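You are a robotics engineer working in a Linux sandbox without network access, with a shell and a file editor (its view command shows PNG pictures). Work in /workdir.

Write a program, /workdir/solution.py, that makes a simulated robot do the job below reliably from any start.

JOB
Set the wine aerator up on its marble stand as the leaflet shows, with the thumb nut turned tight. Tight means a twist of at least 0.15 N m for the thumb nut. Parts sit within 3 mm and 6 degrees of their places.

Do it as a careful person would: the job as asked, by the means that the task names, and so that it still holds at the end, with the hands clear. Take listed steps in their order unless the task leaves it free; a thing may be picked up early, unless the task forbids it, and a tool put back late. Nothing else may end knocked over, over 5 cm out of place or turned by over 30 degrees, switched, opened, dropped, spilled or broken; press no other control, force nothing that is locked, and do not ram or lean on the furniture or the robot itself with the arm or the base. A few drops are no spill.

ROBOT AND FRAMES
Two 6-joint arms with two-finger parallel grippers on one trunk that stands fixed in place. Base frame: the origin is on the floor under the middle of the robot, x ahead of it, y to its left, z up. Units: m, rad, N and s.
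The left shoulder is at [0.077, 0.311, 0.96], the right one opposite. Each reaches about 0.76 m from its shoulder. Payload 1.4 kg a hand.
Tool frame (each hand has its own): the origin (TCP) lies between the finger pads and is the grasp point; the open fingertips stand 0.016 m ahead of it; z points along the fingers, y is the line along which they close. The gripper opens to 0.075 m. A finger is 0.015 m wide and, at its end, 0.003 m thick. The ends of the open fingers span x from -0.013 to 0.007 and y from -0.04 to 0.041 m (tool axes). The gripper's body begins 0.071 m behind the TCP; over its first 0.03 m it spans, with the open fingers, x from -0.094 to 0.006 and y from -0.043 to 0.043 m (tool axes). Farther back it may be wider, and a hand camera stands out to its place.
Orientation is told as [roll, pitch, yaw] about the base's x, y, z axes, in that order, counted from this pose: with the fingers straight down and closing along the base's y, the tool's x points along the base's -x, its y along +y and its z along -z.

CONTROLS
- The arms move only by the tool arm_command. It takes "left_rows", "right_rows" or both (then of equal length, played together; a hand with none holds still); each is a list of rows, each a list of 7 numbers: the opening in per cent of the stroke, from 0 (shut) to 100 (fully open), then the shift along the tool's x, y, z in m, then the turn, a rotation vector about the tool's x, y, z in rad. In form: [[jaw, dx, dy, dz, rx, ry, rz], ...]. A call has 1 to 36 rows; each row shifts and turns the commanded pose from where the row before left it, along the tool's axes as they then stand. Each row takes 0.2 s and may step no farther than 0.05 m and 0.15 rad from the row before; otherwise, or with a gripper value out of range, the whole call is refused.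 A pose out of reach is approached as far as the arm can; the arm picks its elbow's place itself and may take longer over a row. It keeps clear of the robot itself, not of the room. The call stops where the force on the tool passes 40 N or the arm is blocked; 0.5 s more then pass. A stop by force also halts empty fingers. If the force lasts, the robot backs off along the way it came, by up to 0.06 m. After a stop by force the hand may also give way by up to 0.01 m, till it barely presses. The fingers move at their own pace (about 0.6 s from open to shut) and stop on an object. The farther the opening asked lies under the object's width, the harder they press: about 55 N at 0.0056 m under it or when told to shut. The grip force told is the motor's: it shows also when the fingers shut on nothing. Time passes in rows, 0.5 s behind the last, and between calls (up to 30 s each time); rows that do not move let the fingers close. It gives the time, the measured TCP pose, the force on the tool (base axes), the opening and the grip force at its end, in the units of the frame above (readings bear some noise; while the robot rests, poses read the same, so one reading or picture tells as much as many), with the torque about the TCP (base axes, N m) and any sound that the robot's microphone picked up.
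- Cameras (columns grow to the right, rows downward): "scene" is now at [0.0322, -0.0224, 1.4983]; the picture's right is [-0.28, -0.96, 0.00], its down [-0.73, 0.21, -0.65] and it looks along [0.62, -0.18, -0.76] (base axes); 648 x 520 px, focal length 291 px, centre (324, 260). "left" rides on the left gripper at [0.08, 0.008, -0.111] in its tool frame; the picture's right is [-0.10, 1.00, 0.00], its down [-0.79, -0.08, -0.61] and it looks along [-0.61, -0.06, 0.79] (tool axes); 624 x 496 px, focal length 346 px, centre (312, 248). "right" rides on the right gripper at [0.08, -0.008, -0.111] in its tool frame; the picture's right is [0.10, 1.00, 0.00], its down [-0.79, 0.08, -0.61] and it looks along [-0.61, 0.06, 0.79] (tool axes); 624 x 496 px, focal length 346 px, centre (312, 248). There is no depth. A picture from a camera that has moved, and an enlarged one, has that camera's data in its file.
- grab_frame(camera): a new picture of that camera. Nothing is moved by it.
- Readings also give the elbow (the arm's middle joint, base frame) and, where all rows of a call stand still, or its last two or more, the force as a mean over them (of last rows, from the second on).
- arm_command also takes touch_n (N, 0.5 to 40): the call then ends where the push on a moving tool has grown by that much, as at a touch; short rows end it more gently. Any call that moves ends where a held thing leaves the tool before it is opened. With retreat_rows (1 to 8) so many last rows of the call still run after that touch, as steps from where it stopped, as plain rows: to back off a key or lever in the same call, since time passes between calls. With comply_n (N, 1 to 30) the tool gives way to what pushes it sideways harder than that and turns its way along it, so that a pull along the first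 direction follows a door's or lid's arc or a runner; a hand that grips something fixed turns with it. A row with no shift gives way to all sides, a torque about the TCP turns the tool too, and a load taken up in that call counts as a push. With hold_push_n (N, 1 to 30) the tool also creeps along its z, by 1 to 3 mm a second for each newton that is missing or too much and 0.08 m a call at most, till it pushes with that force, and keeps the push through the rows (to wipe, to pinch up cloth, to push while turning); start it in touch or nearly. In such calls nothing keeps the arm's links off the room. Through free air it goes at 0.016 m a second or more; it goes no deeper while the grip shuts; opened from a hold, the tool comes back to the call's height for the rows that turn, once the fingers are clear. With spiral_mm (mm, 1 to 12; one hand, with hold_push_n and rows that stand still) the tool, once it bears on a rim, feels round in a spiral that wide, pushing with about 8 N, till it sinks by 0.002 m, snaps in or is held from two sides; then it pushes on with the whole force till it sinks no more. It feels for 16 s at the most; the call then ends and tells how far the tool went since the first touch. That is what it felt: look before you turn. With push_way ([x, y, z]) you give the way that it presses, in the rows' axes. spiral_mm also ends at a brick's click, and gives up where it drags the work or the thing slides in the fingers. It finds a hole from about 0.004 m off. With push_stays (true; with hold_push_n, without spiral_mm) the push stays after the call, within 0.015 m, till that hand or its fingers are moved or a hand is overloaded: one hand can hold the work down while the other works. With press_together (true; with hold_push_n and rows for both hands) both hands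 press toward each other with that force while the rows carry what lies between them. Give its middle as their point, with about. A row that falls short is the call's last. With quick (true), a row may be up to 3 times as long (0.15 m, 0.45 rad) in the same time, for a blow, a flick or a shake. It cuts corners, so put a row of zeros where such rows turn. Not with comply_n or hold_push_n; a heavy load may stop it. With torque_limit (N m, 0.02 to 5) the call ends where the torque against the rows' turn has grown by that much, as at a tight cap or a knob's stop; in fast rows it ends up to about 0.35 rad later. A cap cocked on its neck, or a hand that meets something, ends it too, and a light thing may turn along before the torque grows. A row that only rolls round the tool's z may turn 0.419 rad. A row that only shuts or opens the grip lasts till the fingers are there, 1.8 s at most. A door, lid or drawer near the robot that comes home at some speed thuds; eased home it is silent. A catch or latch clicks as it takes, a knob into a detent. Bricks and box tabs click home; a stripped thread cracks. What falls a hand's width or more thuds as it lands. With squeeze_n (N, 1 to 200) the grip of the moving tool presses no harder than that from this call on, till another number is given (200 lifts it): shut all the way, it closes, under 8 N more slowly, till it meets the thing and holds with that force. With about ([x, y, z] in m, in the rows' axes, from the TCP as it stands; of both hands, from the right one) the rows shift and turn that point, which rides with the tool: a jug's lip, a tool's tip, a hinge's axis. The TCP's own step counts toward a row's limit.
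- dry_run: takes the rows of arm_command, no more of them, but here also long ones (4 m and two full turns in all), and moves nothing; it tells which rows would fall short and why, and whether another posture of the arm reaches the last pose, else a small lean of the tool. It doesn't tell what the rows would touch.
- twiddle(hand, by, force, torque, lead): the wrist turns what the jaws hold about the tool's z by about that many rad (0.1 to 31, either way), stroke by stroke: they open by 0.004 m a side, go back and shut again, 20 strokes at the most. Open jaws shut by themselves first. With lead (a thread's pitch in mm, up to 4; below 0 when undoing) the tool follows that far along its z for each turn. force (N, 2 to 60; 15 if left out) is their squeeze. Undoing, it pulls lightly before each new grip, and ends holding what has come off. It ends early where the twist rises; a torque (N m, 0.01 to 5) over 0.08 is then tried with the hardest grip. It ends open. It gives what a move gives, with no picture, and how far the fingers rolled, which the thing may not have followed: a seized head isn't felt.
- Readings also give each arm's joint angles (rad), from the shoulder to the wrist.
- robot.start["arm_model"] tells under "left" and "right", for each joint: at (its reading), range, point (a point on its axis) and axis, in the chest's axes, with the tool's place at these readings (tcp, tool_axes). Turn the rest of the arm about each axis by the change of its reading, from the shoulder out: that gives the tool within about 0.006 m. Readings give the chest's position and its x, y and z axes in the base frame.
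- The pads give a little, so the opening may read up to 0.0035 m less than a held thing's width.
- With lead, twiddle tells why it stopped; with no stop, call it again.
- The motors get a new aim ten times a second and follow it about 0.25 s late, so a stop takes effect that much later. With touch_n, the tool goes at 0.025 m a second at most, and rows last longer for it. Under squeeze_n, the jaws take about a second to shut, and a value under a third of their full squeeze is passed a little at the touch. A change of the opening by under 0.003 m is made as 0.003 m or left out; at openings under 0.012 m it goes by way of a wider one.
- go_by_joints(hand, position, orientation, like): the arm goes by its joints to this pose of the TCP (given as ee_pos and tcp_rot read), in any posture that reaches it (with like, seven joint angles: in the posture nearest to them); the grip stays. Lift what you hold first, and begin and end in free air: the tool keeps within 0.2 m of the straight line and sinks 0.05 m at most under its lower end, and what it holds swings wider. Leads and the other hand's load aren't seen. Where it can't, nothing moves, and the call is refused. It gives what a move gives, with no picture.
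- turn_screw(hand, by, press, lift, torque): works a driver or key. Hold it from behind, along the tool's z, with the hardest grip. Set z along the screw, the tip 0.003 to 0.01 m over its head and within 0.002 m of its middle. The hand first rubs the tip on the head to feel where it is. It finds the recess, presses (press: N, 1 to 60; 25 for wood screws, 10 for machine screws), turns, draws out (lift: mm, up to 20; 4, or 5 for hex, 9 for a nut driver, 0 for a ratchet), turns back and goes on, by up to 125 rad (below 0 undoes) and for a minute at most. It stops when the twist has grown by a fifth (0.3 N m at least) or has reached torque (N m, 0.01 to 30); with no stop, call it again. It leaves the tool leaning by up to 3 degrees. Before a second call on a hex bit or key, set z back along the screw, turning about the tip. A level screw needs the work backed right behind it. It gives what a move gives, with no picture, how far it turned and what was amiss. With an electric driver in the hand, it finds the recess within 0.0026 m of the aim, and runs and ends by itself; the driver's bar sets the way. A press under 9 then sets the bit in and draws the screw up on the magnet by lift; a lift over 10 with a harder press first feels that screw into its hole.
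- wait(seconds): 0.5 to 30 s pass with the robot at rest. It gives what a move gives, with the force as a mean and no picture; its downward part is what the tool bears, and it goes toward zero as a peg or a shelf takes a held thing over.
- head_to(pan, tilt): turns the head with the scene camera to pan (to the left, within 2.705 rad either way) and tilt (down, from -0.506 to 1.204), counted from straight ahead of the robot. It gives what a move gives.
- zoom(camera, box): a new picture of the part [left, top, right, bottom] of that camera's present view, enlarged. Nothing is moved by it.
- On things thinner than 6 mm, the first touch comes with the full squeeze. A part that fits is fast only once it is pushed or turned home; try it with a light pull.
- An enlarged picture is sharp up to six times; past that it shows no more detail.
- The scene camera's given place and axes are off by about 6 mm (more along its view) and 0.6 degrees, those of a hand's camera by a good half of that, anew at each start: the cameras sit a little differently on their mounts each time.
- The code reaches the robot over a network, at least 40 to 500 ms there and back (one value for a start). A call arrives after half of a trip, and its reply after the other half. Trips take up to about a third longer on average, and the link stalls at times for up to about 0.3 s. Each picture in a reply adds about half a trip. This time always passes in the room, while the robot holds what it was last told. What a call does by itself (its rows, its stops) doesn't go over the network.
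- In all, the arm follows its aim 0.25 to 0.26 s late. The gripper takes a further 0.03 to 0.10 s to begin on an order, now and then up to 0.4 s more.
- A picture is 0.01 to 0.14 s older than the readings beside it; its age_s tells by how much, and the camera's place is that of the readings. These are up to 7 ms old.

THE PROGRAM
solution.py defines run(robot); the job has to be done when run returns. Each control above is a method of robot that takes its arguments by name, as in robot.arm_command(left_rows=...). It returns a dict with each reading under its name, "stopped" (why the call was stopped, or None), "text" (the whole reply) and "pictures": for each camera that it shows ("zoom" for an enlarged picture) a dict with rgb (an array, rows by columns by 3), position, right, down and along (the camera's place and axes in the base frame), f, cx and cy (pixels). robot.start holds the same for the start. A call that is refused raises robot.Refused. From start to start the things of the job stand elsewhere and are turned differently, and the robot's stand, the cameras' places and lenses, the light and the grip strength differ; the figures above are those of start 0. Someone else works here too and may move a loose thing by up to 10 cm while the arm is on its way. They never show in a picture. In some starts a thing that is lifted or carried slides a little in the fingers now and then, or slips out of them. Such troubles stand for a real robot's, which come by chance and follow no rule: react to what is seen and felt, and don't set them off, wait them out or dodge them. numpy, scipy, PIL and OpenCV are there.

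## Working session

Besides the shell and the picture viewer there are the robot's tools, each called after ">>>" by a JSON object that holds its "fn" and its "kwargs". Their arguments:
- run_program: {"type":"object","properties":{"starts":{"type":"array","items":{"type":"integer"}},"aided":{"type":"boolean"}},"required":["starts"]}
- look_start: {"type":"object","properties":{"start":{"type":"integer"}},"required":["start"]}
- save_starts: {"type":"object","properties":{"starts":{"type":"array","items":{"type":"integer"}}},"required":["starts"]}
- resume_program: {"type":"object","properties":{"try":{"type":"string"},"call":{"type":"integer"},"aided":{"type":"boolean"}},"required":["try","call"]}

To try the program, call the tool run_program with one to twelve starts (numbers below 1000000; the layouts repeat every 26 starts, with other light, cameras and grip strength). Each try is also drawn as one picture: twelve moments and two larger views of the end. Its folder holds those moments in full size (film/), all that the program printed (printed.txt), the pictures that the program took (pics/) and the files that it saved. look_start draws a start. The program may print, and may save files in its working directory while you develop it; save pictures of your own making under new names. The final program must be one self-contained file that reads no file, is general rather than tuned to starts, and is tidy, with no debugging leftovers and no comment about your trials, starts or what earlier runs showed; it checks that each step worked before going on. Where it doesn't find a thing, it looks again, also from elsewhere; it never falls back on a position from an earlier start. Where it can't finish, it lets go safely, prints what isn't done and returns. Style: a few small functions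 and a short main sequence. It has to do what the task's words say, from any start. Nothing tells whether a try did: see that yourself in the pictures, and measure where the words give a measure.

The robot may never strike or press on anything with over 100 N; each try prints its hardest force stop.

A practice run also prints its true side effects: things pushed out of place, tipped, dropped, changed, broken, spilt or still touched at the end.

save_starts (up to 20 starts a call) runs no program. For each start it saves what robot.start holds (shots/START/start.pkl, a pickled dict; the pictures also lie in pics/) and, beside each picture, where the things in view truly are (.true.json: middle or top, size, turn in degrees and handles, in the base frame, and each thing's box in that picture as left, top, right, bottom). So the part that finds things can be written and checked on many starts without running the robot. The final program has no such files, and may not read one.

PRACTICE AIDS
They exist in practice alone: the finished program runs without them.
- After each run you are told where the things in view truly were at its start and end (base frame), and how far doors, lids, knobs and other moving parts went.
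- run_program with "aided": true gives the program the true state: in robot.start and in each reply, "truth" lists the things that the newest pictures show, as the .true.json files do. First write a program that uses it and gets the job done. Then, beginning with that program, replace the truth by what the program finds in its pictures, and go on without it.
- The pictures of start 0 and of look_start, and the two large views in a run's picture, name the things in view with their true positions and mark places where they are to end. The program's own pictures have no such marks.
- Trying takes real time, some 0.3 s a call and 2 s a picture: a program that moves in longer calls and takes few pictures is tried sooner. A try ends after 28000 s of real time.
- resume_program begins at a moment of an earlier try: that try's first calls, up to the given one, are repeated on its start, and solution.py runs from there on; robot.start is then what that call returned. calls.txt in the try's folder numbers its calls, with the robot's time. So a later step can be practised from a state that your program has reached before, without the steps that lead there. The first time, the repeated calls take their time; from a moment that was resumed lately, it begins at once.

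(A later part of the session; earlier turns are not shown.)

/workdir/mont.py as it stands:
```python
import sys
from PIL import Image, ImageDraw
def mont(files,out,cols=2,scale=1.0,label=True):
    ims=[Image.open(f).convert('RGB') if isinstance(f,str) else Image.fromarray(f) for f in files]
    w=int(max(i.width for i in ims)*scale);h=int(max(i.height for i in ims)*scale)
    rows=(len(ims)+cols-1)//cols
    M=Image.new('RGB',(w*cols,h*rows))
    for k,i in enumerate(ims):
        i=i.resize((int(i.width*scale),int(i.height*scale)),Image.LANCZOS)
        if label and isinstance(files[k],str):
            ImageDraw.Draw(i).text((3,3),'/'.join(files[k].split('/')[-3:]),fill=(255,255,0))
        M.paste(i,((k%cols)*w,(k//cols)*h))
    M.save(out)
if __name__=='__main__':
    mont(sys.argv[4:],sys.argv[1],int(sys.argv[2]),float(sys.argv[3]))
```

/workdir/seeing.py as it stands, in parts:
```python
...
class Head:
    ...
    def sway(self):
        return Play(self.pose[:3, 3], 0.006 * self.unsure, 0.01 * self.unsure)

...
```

View /workdir/runs/016_start0/film.png

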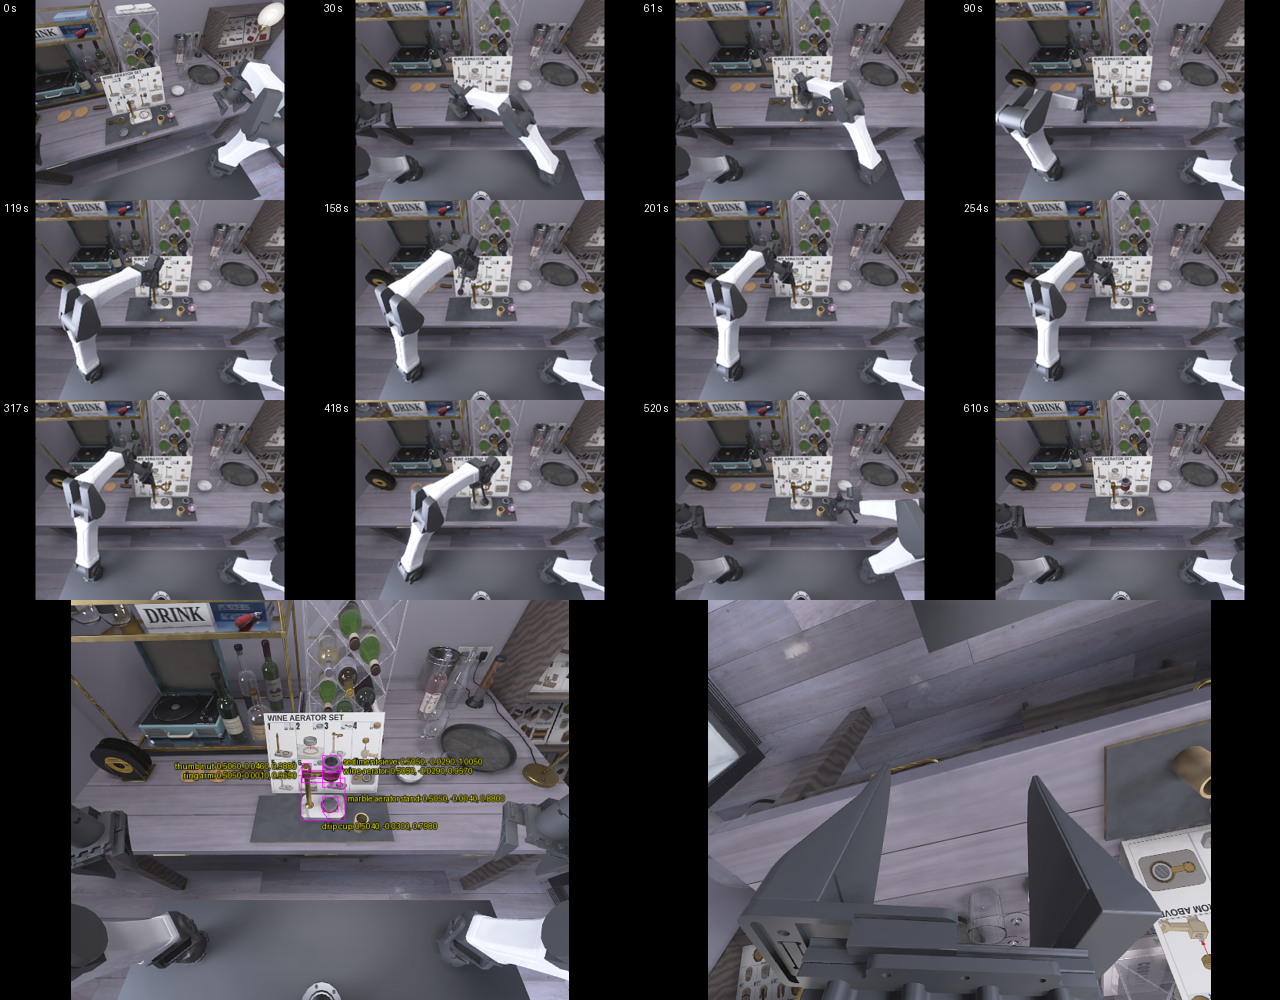

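```bash
cd /workdir && cat > tr.sh <<'EOF'
#!/bin/bash
# tr.sh run_start from to [m]: compact trace between two call numbers (m = with moves)
f=$(ls -d /workdir/runs/$1)/trace.txt
awk -v a=$2 -v b=$3 '{n=substr($1,2)+0; if(n>=a&&n<=b) print}' $f | { if [ "$4" = m ]; then cat; else grep -v "      move"; fi; } | grep -v "CHECKPOINT\| real " | sed 's/ sway \[0. 0. 0.\]mm \[0. 0. 0.\]deg//; s/  */ /g; s/\[ /[/g; s/ \]/]/g; s/ [0-9]*s\]/]/' | cut -c1-170
EOF
cat > mis.sh <<'EOF'
#!/bin/bash
# mis.sh run: mishaps, escalations and stops of each start
for d in /workdir/runs/$1_start*; do echo "== $(basename $d)"; grep "MISHAP\|MISSED\|stopped\|Traceback\|Error" $d/trace.txt | sed 's/sway.*deg//; s/move \(left\|right\).*gap/gap/; s/  */ /g' | cut -c1-${2:-130}; done
EOF
chmod +x tr.sh mis.sh; ./mis.sh 016
```

```text
== 016_start0
[255 475s] fit left x3.0 stand0.47 nut0.85 MISSED
[261 487s] gap 0.0266 stopped in row 4 (left hand): the torque grew by the amount asked; the commanded pose is now the measured on
[269 496s] gap 0.0269 stopped in row 2 (left hand): the torque grew by the amount asked; the commanded pose is now the measured on
== 016_start1
[87 124s] fit left x3.0 nut0.22 MISSED
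[88 124s] fit left x1.8 nut0.34 MISSED
[88 124s] MISHAP the thumb nut is not where it was
[99 141s] fit left x1.7 nut0.47 MISSED
[103 146s] fit left x3.0 nut0.28 MISSED
[104 146s] fit left x1.9 nut0.30 MISSED
[104 146s] MISHAP the thumb nut is not where it was
[120 170s] fit left x3.0 nut0.22 MISSED
[121 170s] fit left x2.1 nut0.37 MISSED
[121 170s] MISHAP the thumb nut is not where it was
[298 509s] gap 0.0264 stopped in row 18 (left hand): the torque grew by the amount asked; the commanded pose is now the measured o
[300 511s] fit left x3.0 stand0.47 nut0.87 MISSED
[306 519s] gap 0.0264 stopped in row 2 (left hand): the torque grew by the amount asked; the commanded pose is now the measured on
== 016_start2
[17 33s] fit right x1.5 cup0.14 MISSED
[18 33s] fit right x1.0 cup0.44 MISSED
[18 33s] MISHAP the drip cup is not where it was
[24 45s] fit scene x6.0 cup0.00 MISSED
[25 45s] fit scene x5.3 cup0.08 MISSED
[273 471s] fit left x3.0 stand0.44 nut0.91 MISSED
[277 478s] gap 0.0265 stopped in row 8 (left hand): the torque grew by the amount asked; the commanded pose is now the measured on
[279 479s] fit left x3.0 stand0.36 nut0.79 MISSED
[282 483s] fit left x3.0 stand0.43 nut0.87 MISSED
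[283 483s] fit left x2.2 stand0.47 nut0.88 MISSED
[283 483s] MISHAP the stand is not where it was
[298 508s] gap 0.0265 stopped in row 3 (left hand): the torque grew by the amount asked; the commanded pose is now the measured on
[302 511s] fit left x3.0 stand0.45 nut0.70 MISSED
[307 516s] gap 0.0266 stopped in row 2 (left hand): the torque grew by the amount asked; the commanded pose is now the measured on
[337 561s] fit left x1.5 arm0.44 stand0.58 aerator0.90 MISSED
[338 561s] fit left x1.3 arm0.42 stand0.58 aerator0.90 MISSED
[338 561s] MISHAP the ring arm is not where it was
[341 570s] fit scene x5.2 stand0.23 MISSED
[342 570s] fit scene x3.6 stand0.21 MISSED
[343 570s] MISHAP the stand is not to be seen
[344 570s] fit scene x5.2 stand0.24 MISSED
[345 570s] fit scene x3.6 stand0.20 MISSED
[346 570s] MISHAP the stand is not to be seen
[347 570s] fit scene x5.2 stand0.24 MISSED
[348 570s] fit scene x3.6 stand0.20 MISSED
[349 570s] MISHAP the stand is not to be seen
[350 570s] fit scene x5.2 stand0.24 MISSED
[351 570s] fit scene x3.6 stand0.22 MISSED
[352 570s] MISHAP the stand is not to be seen
[353 570s] fit scene x5.2 stand0.24 MISSED
[354 570s] fit scene x3.6 stand0.21 MISSED
[355 570s] MISHAP the stand is not to be seen
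== 016_start4
[73 98s] fit right x1.5 stand0.25 arm0.96 MISSED
[74 98s] fit right x1.3 stand0.36 arm0.96 MISSED
[74 98s] MISHAP the stand is not where it was
[92 124s] MISHAP the ring arm does not go in
[107 151s] fit right x1.6 stand0.33 arm0.94 MISSED
[108 151s] MISHAP the ring arm does not go in
[313 520s] fit left x3.0 stand0.48 nut0.94 MISSED
[314 520s] fit left x2.2 stand0.50 nut0.88 MISSED
[314 520s] MISHAP the stand is not where it was
[330 548s] gap 0.0265 stopped in row 3 (left hand): the torque grew by the amount asked; the commanded pose is now the measured on
[334 550s] fit left x3.0 stand0.61 nut0.43 MISSED
[338 555s] gap 0.0265 stopped in row 2 (left hand): the torque grew by the amount asked; the commanded pose is now the measured on
[340 556s] fit left x3.0 stand0.62 nut0.38 MISSED
```

```bash
cd /workdir && r=runs/016_start; python3 mont.py tmp/m.png 4 0.55 ${r}1/ov/0087.jpg ${r}1/ov/0099.jpg ${r}1/ov/0121.jpg ${r}2/ov/0018.jpg ${r}2/ov/0279.jpg ${r}2/ov/0337.jpg ${r}2/ov/0341.jpg ${r}4/ov/0073.jpg ${r}4/ov/0092.jpg ${r}4/ov/0107.jpg ${r}4/ov/0313.jpg ${r}4/ov/0334.jpg; ./tr.sh 016_start2 15 30; ./tr.sh 016_start4 68 110 m
```

```text
[15] fit right x1.0 stand0.92 sway [0.7 6.2 4.]mm [1.6 -0.5 1.3]deg 
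[15] fit right x1.0 stand0.92 sway [2.4 6.7 2.9]mm [1.7 -0.4 1.2]deg 
[16] TRUE drip cup [0.362, 0.088, 0.778] -> [0.345, 0.031, 0.778] yaw 87 tilt 0
[17] fit right x1.5 cup0.14 sway [2.1 -1.8 -3.4]mm [-0.3 0. -0.3]deg MISSED
[18] TRUE drip cup [0.344, 0.03, 0.778] -> [0.339, 0.014, 0.778] yaw 87 tilt 0
[18] fit right x1.0 cup0.44 sway [2.7 -2.1 -3.1]mm [-0.4 0.3 -0.1]deg MISSED
[18] MISHAP the drip cup is not where it was
[22] fit scene x5.2 stand0.92 
[23] fit scene x6.0 holder0.94 
[24] fit scene x6.0 cup0.00 MISSED
[25] fit scene x5.3 cup0.08 MISSED
[26] fit scene x6.0 arm0.93 
[27] fit scene x6.0 nut0.81 
[28] fit scene x6.0 aerator0.89 
[29] fit scene x6.0 sieve0.92 
[68] TRUE ring arm [0.536, -0.029, 1.004] -> [0.537, -0.03, 0.997] yaw -45 tilt 0
[68] move right 3 d [6.7 0.2 6.3]mm [0.2 0.1 -0.]deg F [0.7 -0.2 2.2] T [0.02 0.1 0.] gap 0.025 
[69] fit right x1.6 stand0.87 arm0.94 sway [0.5 -0.9 0.3]mm [0. -0. -0.1]deg 
[69] left [-1.1 1.2 -27.5]mm [0.1 0.2 0.1]deg
[70] TRUE ring arm [0.537, -0.03, 0.997] -> [0.538, -0.029, 0.986] yaw -45 tilt 0
[70] move right 4 d [10.2 1.8 8.8]mm [-0.2 0.1 0.1]deg F [2.8 1.7 5.9] T [-0.12 0.18 -0.06] gap 0.025 
[71] fit right x1.6 stand0.90 arm0.92 sway [-0.2 0. 0.5]mm [0. -0. 0.]deg 
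[71] left [-1.2 0.4 -17.2]mm [-0.2 0.2 -0.1]deg
[72] TRUE marble aerator stand [0.54, -0.033, 0.88] -> [0.546, -0.027, 0.883] yaw -45 tilt 5
[72] TRUE drip cup [0.558, -0.05, 0.798] -> [0.559, -0.048, 0.802] yaw -151 tilt 5
[72] TRUE ring arm [0.538, -0.029, 0.986] -> [0.549, -0.018, 0.991] yaw -44 tilt 5
[72] move right 5 d [13.4 1.4 10.7]mm [0. 0.3 0.1]deg F [-8. -7.1 8.2] T [-0.03 0.1 0.04] gap 0.025 
[73] fit right x1.5 stand0.25 arm0.96 sway [0.3 -0.3 0.4]mm [-0. -0.1 -0.]deg MISSED
[74] fit right x1.3 stand0.36 arm0.96 sway [-0.4 -0.8 -3.1]mm [-0.3 0.3 -0.]deg MISSED
[74] MISHAP the stand is not where it was
[75] TRUE marble aerator stand [0.546, -0.027, 0.883] -> [0.54, -0.033, 0.88] yaw -45 tilt 0
[75] TRUE drip cup [0.559, -0.048, 0.802] -> [0.558, -0.05, 0.798] yaw -151 tilt 0
[75] TRUE ring arm [0.549, -0.018, 0.991] -> [0.539, -0.028, 0.992] yaw -45 tilt 0
[75] move right 5 d [-22.4 -0.7 -15.9]mm [0. 0. -0.]deg F [-7. -4. -3.7] T [0.08 -0.02 0.] gap 0.025 
[76] TRUE ring arm [0.539, -0.028, 0.992] -> [0.544, -0.023, 1.005] yaw -44 tilt 3
[76] move right 5 d [-23.6 -0.5 -4.8]mm [-0.2 -4.9 -0.9]deg F [-2.7 -1.3 -4.1] T [-0.11 0.13 -0.07] gap 0.025 
[77] TRUE ring arm [0.544, -0.023, 1.005] -> [0.434, 0.105, 0.831] yaw -44 tilt 2
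[77] move right 14 d [128.1 213.9 69.6]mm [-5.2 1.4 2.]deg F [-4.1 -4.8 0.1] T [-0.07 0.01 0.] gap 0.025 
[78] fit scene x5.2 stand0.79 
[78] vs truth: stand [-5. 2. 1.] cup[0 -1 0] arm[-1 0 2] nut[-2 -1 1] aerator[-1 -1 1] sieve[0 -1 0]
[79] TRUE ring arm [0.435, 0.105, 0.831] -> [0.531, -0.03, 1.024] yaw -45 tilt 1
[79] move right 19 d [-100.2 -173.1 -88.8]mm [0.4 7. -4.5]deg F [-8.1 -4.5 -5.8] T [0.07 -0.09 0.03] gap 0.025 
[80] fit right x1.4 stand0.88 arm0.96 sway [-0.1 0.1 -0.3]mm [0. -0. 0.]deg 
[80] left [5.9 1.8 -55.2]mm [-0.6 0.2 -0.2]deg
[81] TRUE ring arm [0.531, -0.03, 1.024] -> [0.536, -0.028, 1.003] yaw -45 tilt 1
[81] move right 3 d [11.8 -2.5 17.4]mm [0.4 0.6 -0.1]deg F [-2. -1.1 -1.4] T [0.01 0.09 0.] gap 0.025 
[82] fit right x1.6 stand0.89 arm0.94 sway [-0.3 0.5 -0.]mm [0. 0. 0.1]deg 
[82] left [1.5 -0.4 -34.8]mm [0. -0.9 -0.2]deg
[83] TRUE ring arm [0.536, -0.028, 1.003] -> [0.537, -0.028, 0.998] yaw -45 tilt 0
[83] move right 1 d [-0.4 -1. 0.1]mm [0.5 -0.7 -0.3]deg F [8.2 5. 2.7] T [0.05 0.13 0.02] gap 0.025 
[84] fit right x1.6 stand0.86 arm0.95 sway [-0.1 -0.3 -0.9]mm [-0.1 0.1 -0.]deg 
[84] left [0.6 0.2 -30.]mm [0. -0.4 -0.1]deg
[85] TRUE ring arm [0.537, -0.028, 0.998] -> [0.539, -0.027, 1.004] yaw -45 tilt 0
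[85] move right 1 d [-4.1 -0.2 -3.]mm [0.2 -0.3 -0.1]deg F [1.4 1.1 -4.5] T [0.13 -0.01 -0.05] gap 0.025 
[86] fit right x1.6 stand0.89 arm0.95 sway [0.3 -0.2 -0.3]mm [0. 0. -0.]deg 
[86] left [-1.8 -1. -35.6]mm [-0.3 0.2 0.]deg
[87] move right 1 d [1.6 0.6 -1.]mm [0. 0.3 -0.]deg F [-2.2 -1.2 -5.] T [0.13 0.02 0.03] gap 0.025 
[88] fit right x1.6 stand0.87 arm0.95 sway [0.1 0. 0.1]mm [0. -0. -0.]deg 
[88] left [0.1 0.3 -36.3]mm [-0.2 0.1 0.]deg
[89] TRUE ring arm [0.537, -0.029, 1.005] -> [0.536, -0.03, 0.994] yaw -45 tilt 0
[89] move right 3 d [7.6 0.3 6.9]mm [0. 0.2 -0.1]deg F [5.6 3. 1.] T [0.01 0.13 -0.01] gap 0.025 
[90] fit right x1.6 stand0.85 arm0.94 sway [0.2 -0.3 0.]mm [0. 0. -0.]deg 
[90] left [1.3 1.4 -25.3]mm [0.1 -0.3 0.1]deg
[91] TRUE ring arm [0.536, -0.03, 0.994] -> [0.538, -0.029, 0.987] yaw -45 tilt 0
[91] move right 3 d [7.4 0.3 8.6]mm [0.1 -0.3 -0.2]deg F [-2.9 -1.3 -0.4] T [0.04 0.13 0.01] gap 0.025 
[92] fit right x1.6 stand0.91 arm0.93 sway [0.4 -0.5 1.]mm [0.1 -0.1 -0.1]deg 
[92] left [-1.3 0.7 -18.1]mm [0. 0.2 0.2]deg
[92] MISHAP the ring arm does not go in
[93] TRUE ring arm [0.538, -0.029, 0.987] -> [0.539, -0.028, 1.015] yaw -45 tilt 1
[93] move right 5 d [-21.3 -0.6 -18.]mm [0. 0. -0.]deg F [-8. -5.4 -5.6] T [0.13 -0.01 -0.02] gap 0.025 
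[94] TRUE ring arm [0.539, -0.028, 1.015] -> [0.422, 0.099, 0.823] yaw -44 tilt 0
[94] move right 33 d [203.6 82.8 26.4]mm [3.2 -2.2 15.4]deg F [1.7 3.4 -0.2] T [-0.05 0.17 0.02] gap 0.025 
[95] fit scene x5.2 stand0.82 
[95] vs truth: stand [-5. 2. 1.] cup[0 -1 0] arm[1 -2 3] nut[-2 -1 1] aerator[-1 -1 1] sieve[0 -1 0]
[96] TRUE ring arm [0.422, 0.099, 0.822] -> [0.535, -0.027, 1.025] yaw -45 tilt 0
[96] move right 18 d [-161.4 -129.4 -153.7]mm [0.7 0.5 -0.6]deg F [-8.1 -3.3 -6.1] T [0.14 -0.06 0.] gap 0.025 
[97] fit right x1.4 stand0.93 arm0.95 sway [-0. 0.1 -0.2]mm [0. -0. 0.]deg 
[97] left [1.1 -1.8 -56.8]mm [-0.4 -0.1 0.1]deg
[98] TRUE ring arm [0.535, -0.027, 1.025] -> [0.534, -0.029, 0.998] yaw -45 tilt 1
[98] move right 3 d [17. -1.7 13.7]mm [0.2 0.2 -0.4]deg F [5.9 4.5 1.5] T [-0.01 0.17 -0.05] gap 0.025 
[99] fit right x1.6 stand0.86 arm0.95 sway [-1.1 1.2 -0.7]mm [-0. 0.1 0.2]deg 
[99] left [3.1 0.8 -29.6]mm [0.5 -0.9 -0.2]deg
[100] TRUE ring arm [0.534, -0.029, 0.998] -> [0.536, -0.028, 1.003] yaw -45 tilt 0
[100] move right 1 d [-5.6 -1.5 -1.9]mm [0.3 -0.9 -0.1]deg F [2.5 1.9 -1.1] T [0.04 0.06 -0.02] gap 0.025 
[101] fit right x1.6 stand0.88 arm0.94 sway [0. -0.1 -0.2]mm [-0. 0. -0.]deg 
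[101] left [0.6 0.2 -34.2]mm [0.1 -0. -0.1]deg
[102] TRUE ring arm [0.536, -0.028, 1.003] -> [0.537, -0.029, 0.997] yaw -45 tilt 0
[102] move right 3 d [5.9 -0.1 5.7]mm [0. -0.1 0.1]deg F [4.3 3. 0.9] T [0.02 0.17 -0.02] gap 0.025 
[103] fit right x1.6 stand0.89 arm0.94 sway [0.3 -0.3 0.4]mm [0. -0.1 -0.]deg 
[103] left [-0.8 0.4 -28.1]mm [-0. 0.2 0.]deg
[104] TRUE ring arm [0.537, -0.029, 0.997] -> [0.537, -0.029, 0.985] yaw -45 tilt 0
[104] move right 4 d [11. 1.1 8.9]mm [-0.1 0.1 0.1]deg F [0.1 -0.3 1.6] T [-0.02 0.04 -0.08] gap 0.025 
[105] fit right x1.6 stand0.91 arm0.94 sway [0.2 -0.3 0.6]mm [0. -0. -0.]deg 
[105] left [-0.4 0.5 -16.5]mm [-0.2 0.4 -0.]deg
[106] TRUE marble aerator stand [0.54, -0.033, 0.88] -> [0.544, -0.028, 0.882] yaw -45 tilt 3
[106] TRUE drip cup [0.558, -0.05, 0.798] -> [0.559, -0.048, 0.801] yaw -151 tilt 3
[106] TRUE ring arm [0.537, -0.029, 0.985] -> [0.545, -0.021, 0.989] yaw -45 tilt 4
[106] move right 5 d [12.4 0.9 10.8]mm [-0.1 0.5 0.1]deg F [-2.3 -1.1 10.3] T [-0.21 0.25 -0.04] gap 0.025 
[107] fit right x1.6 stand0.33 arm0.94 sway [-0.5 0.1 -1.1]mm [-0.1 0.1 0.1]deg MISSED
[108] fit right x1.3 stand0.66 arm0.96 sway [-0.7 -0.5 -2.]mm [-0.2 0.3 -0.]deg 
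[108] left [-4.8 -4.1 -14.5]mm [-2. 2.4 -0.5]deg
[108] MISHAP the ring arm does not go in
[109] TRUE marble aerator stand [0.544, -0.028, 0.882] -> [0.54, -0.032, 0.88] yaw -45 tilt 0
[109] TRUE ring arm [0.545, -0.021, 0.988] -> [0.54, -0.027, 1.0] yaw -45 tilt 0
[109] move right 6 d [-25.1 -0.8 -19.]mm [0. 0. -0.]deg F [-1.6 -0.8 -2.6] T [0.12 -0.04 -0.01] gap 0.025 
[110] TRUE ring arm [0.54, -0.027, 1.0] -> [0.544, -0.025, 1.012] yaw -45 tilt 2
[110] move right 3 d [-16.1 -1.4 -5.6]mm [0.1 -3.1 -0.5]deg F [7.8 4.3 1.1] T [-0.04 0.2 -0.07] gap 0.025 
```

View /workdir/tmp/m.png

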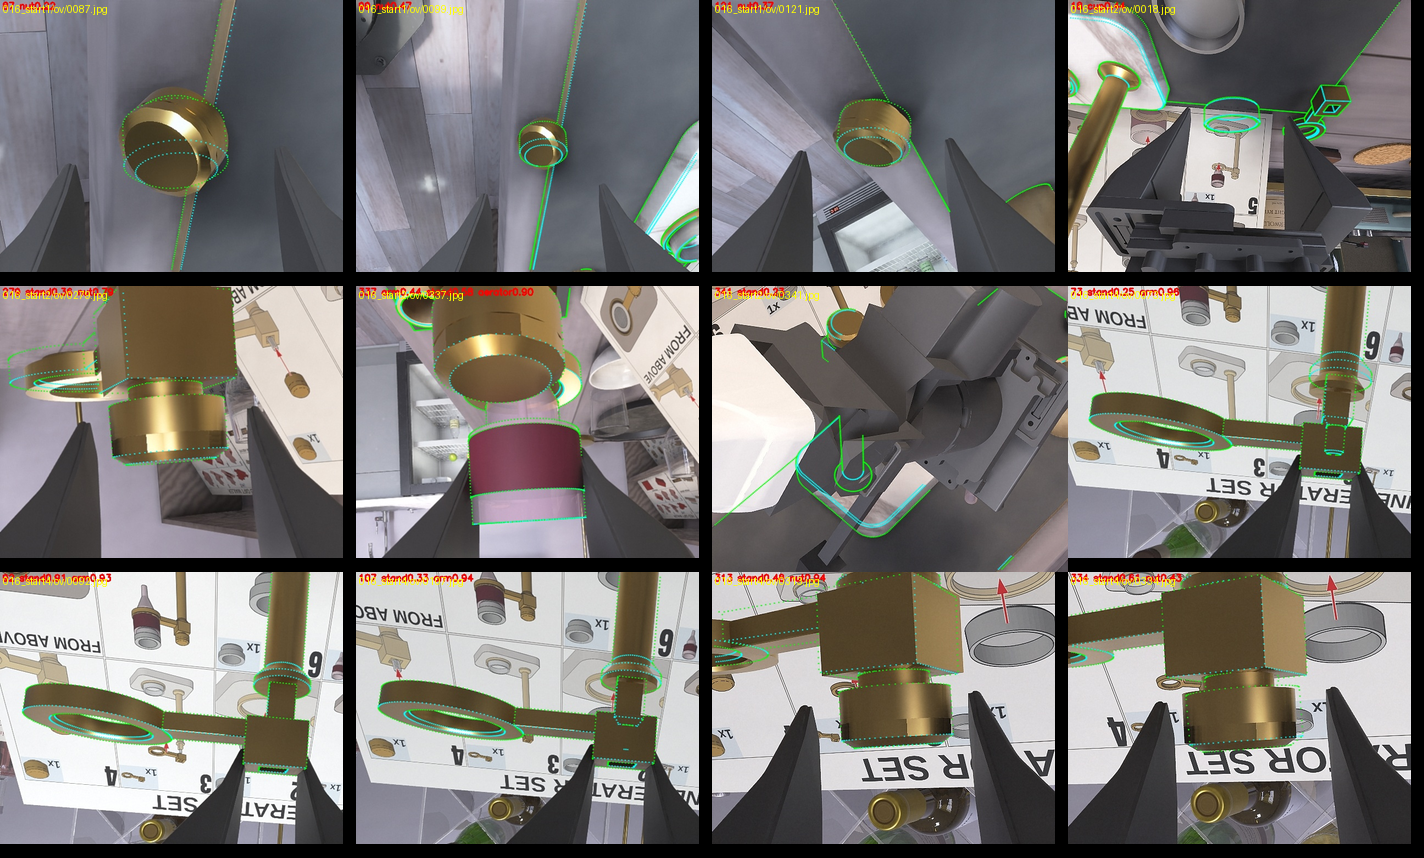

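```bash
cd /workdir && df -h . | tail -1; ./tr.sh 016_start0 271 339 | grep "fit \(left\|right\)\|left \[\|seat\|gripped" | sed 's/sway.*//' | paste - - | cut -c1-150; r=runs/016_start0/ov; ls $r | tail -32 | tr '\n' ' '
```

```text
/dev/vda        252G  2.3G   79G   3% /
[271] fit left x3.0 stand0.73 nut0.89 	[271] seat thumb nut [0.1 -0.1 0.]mm [0.2 0.1 0.]deg
[279] fit right x1.3 aerator0.92 	[282] fit right x1.6 aerator0.94 
[285] gripped 0.0511	[287] fit right x1.4 aerator0.93 
[289] fit right x1.2 arm0.92 stand0.83 aerator0.94 	[289] left [2.7 0.2 -87.2]mm [0.3 -0.3 -0.]deg
[291] fit right x1.5 arm0.92 stand0.87 aerator0.93 	[291] left [0.2 0.5 -60.2]mm [0.4 -0.6 0.]deg
[293] fit right x1.5 arm0.92 stand0.88 aerator0.95 	[293] left [-0.3 0.2 -63.3]mm [0. -0. 0.]deg
[295] fit right x1.5 arm0.93 stand0.90 aerator0.91 	[295] left [0.6 0.9 -55.6]mm [0.1 0. 0.]deg
[297] fit right x1.5 arm0.93 stand0.93 aerator0.91 	[297] left [-1. -0.2 -43.]mm [-0.1 0.3 0.]deg
[299] fit right x1.5 arm0.92 stand0.94 aerator0.94 	[299] left [-0.7 -0.1 -33.1]mm [-0.2 0.3 0.]deg
[301] fit right x1.5 arm0.93 stand0.94 aerator0.91 	[301] left [-0.1 0.3 -19.2]mm [-0.1 0.2 0.]deg
[303] fit right x1.5 arm0.93 stand0.92 aerator0.92 	[303] left [-0.7 -0. -8.4]mm [-0. 0.1 0.]deg
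[305] fit right x1.5 arm0.85 stand0.82 aerator0.93 	[305] left [-0.8 -0.1 -0.3]mm [-0.1 0.2 0.]deg
[308] fit right x1.9 stand0.93 aerator0.89 	[308] seat aerator [0.6 0. 0.2]mm [0. 0. 0.]deg
[312] seat aerator [0.3 0.1 0.6]mm [-0.2 -0.1 -0.]deg	[315] fit right x1.6 sieve0.85 
[318] fit right x3.0 sieve0.77 	[320] gripped 0.0516
[322] fit right x2.5 sieve0.76 	[324] fit right x1.6 aerator0.94 stand0.87 sieve0.87 
[324] left [0.5 2.2 -44.2]mm [-0.4 0.7 0.]deg	[326] fit right x2.6 aerator0.95 stand0.77 sieve0.81 
[326] left [1.3 1.4 -14.2]mm [0.5 -0.6 0.]deg	[328] fit right x2.5 aerator0.95 stand0.76 sieve0.76 
[328] left [0.4 0.7 -16.7]mm [0.3 -0.3 0.]deg	[330] fit right x2.8 aerator0.93 stand0.77 sieve0.91 
[330] left [0. 0.4 -9.1]mm [0.3 -0.3 -0.]deg	[332] fit right x3.0 aerator0.56 stand0.57 sieve0.96 
[332] left [0.1 0.4 -0.3]mm [0. 0.1 0.]deg	[335] fit right x3.0 stand0.75 sieve0.97 
[335] seat sieve [-0.1 -0.2 0.]mm [-0.1 -0. -0.]deg	[339] seat sieve [0.2 0.2 -0.1]mm [-0.1 0.1 -0.]deg
0275.jpg 0276.jpg 0277.jpg 0279.jpg 0282.jpg 0287.jpg 0289.jpg 0291.jpg 0293.jpg 0295.jpg 0297.jpg 0299.jpg 0301.jpg 0303.jpg 0305.jpg 0308.jpg 0310.jpg 0311.jpg 0312.jpg 0313.jpg 0315.jpg 0318.jpg 0322.jpg 0324.jpg 0326.jpg 0328.jpg 0330.jpg 0332.jpg 0335.jpg 0337.jpg 0338.jpg 0339.jpg 
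```

```bash
cd /workdir && r=runs/016_start0/ov; python3 mont.py tmp/m.png 3 0.8 $r/0020.jpg $r/0033.jpg $r/0042.jpg $r/0318.jpg $r/0328.jpg $r/0332.jpg
```

```text
(no output)
```

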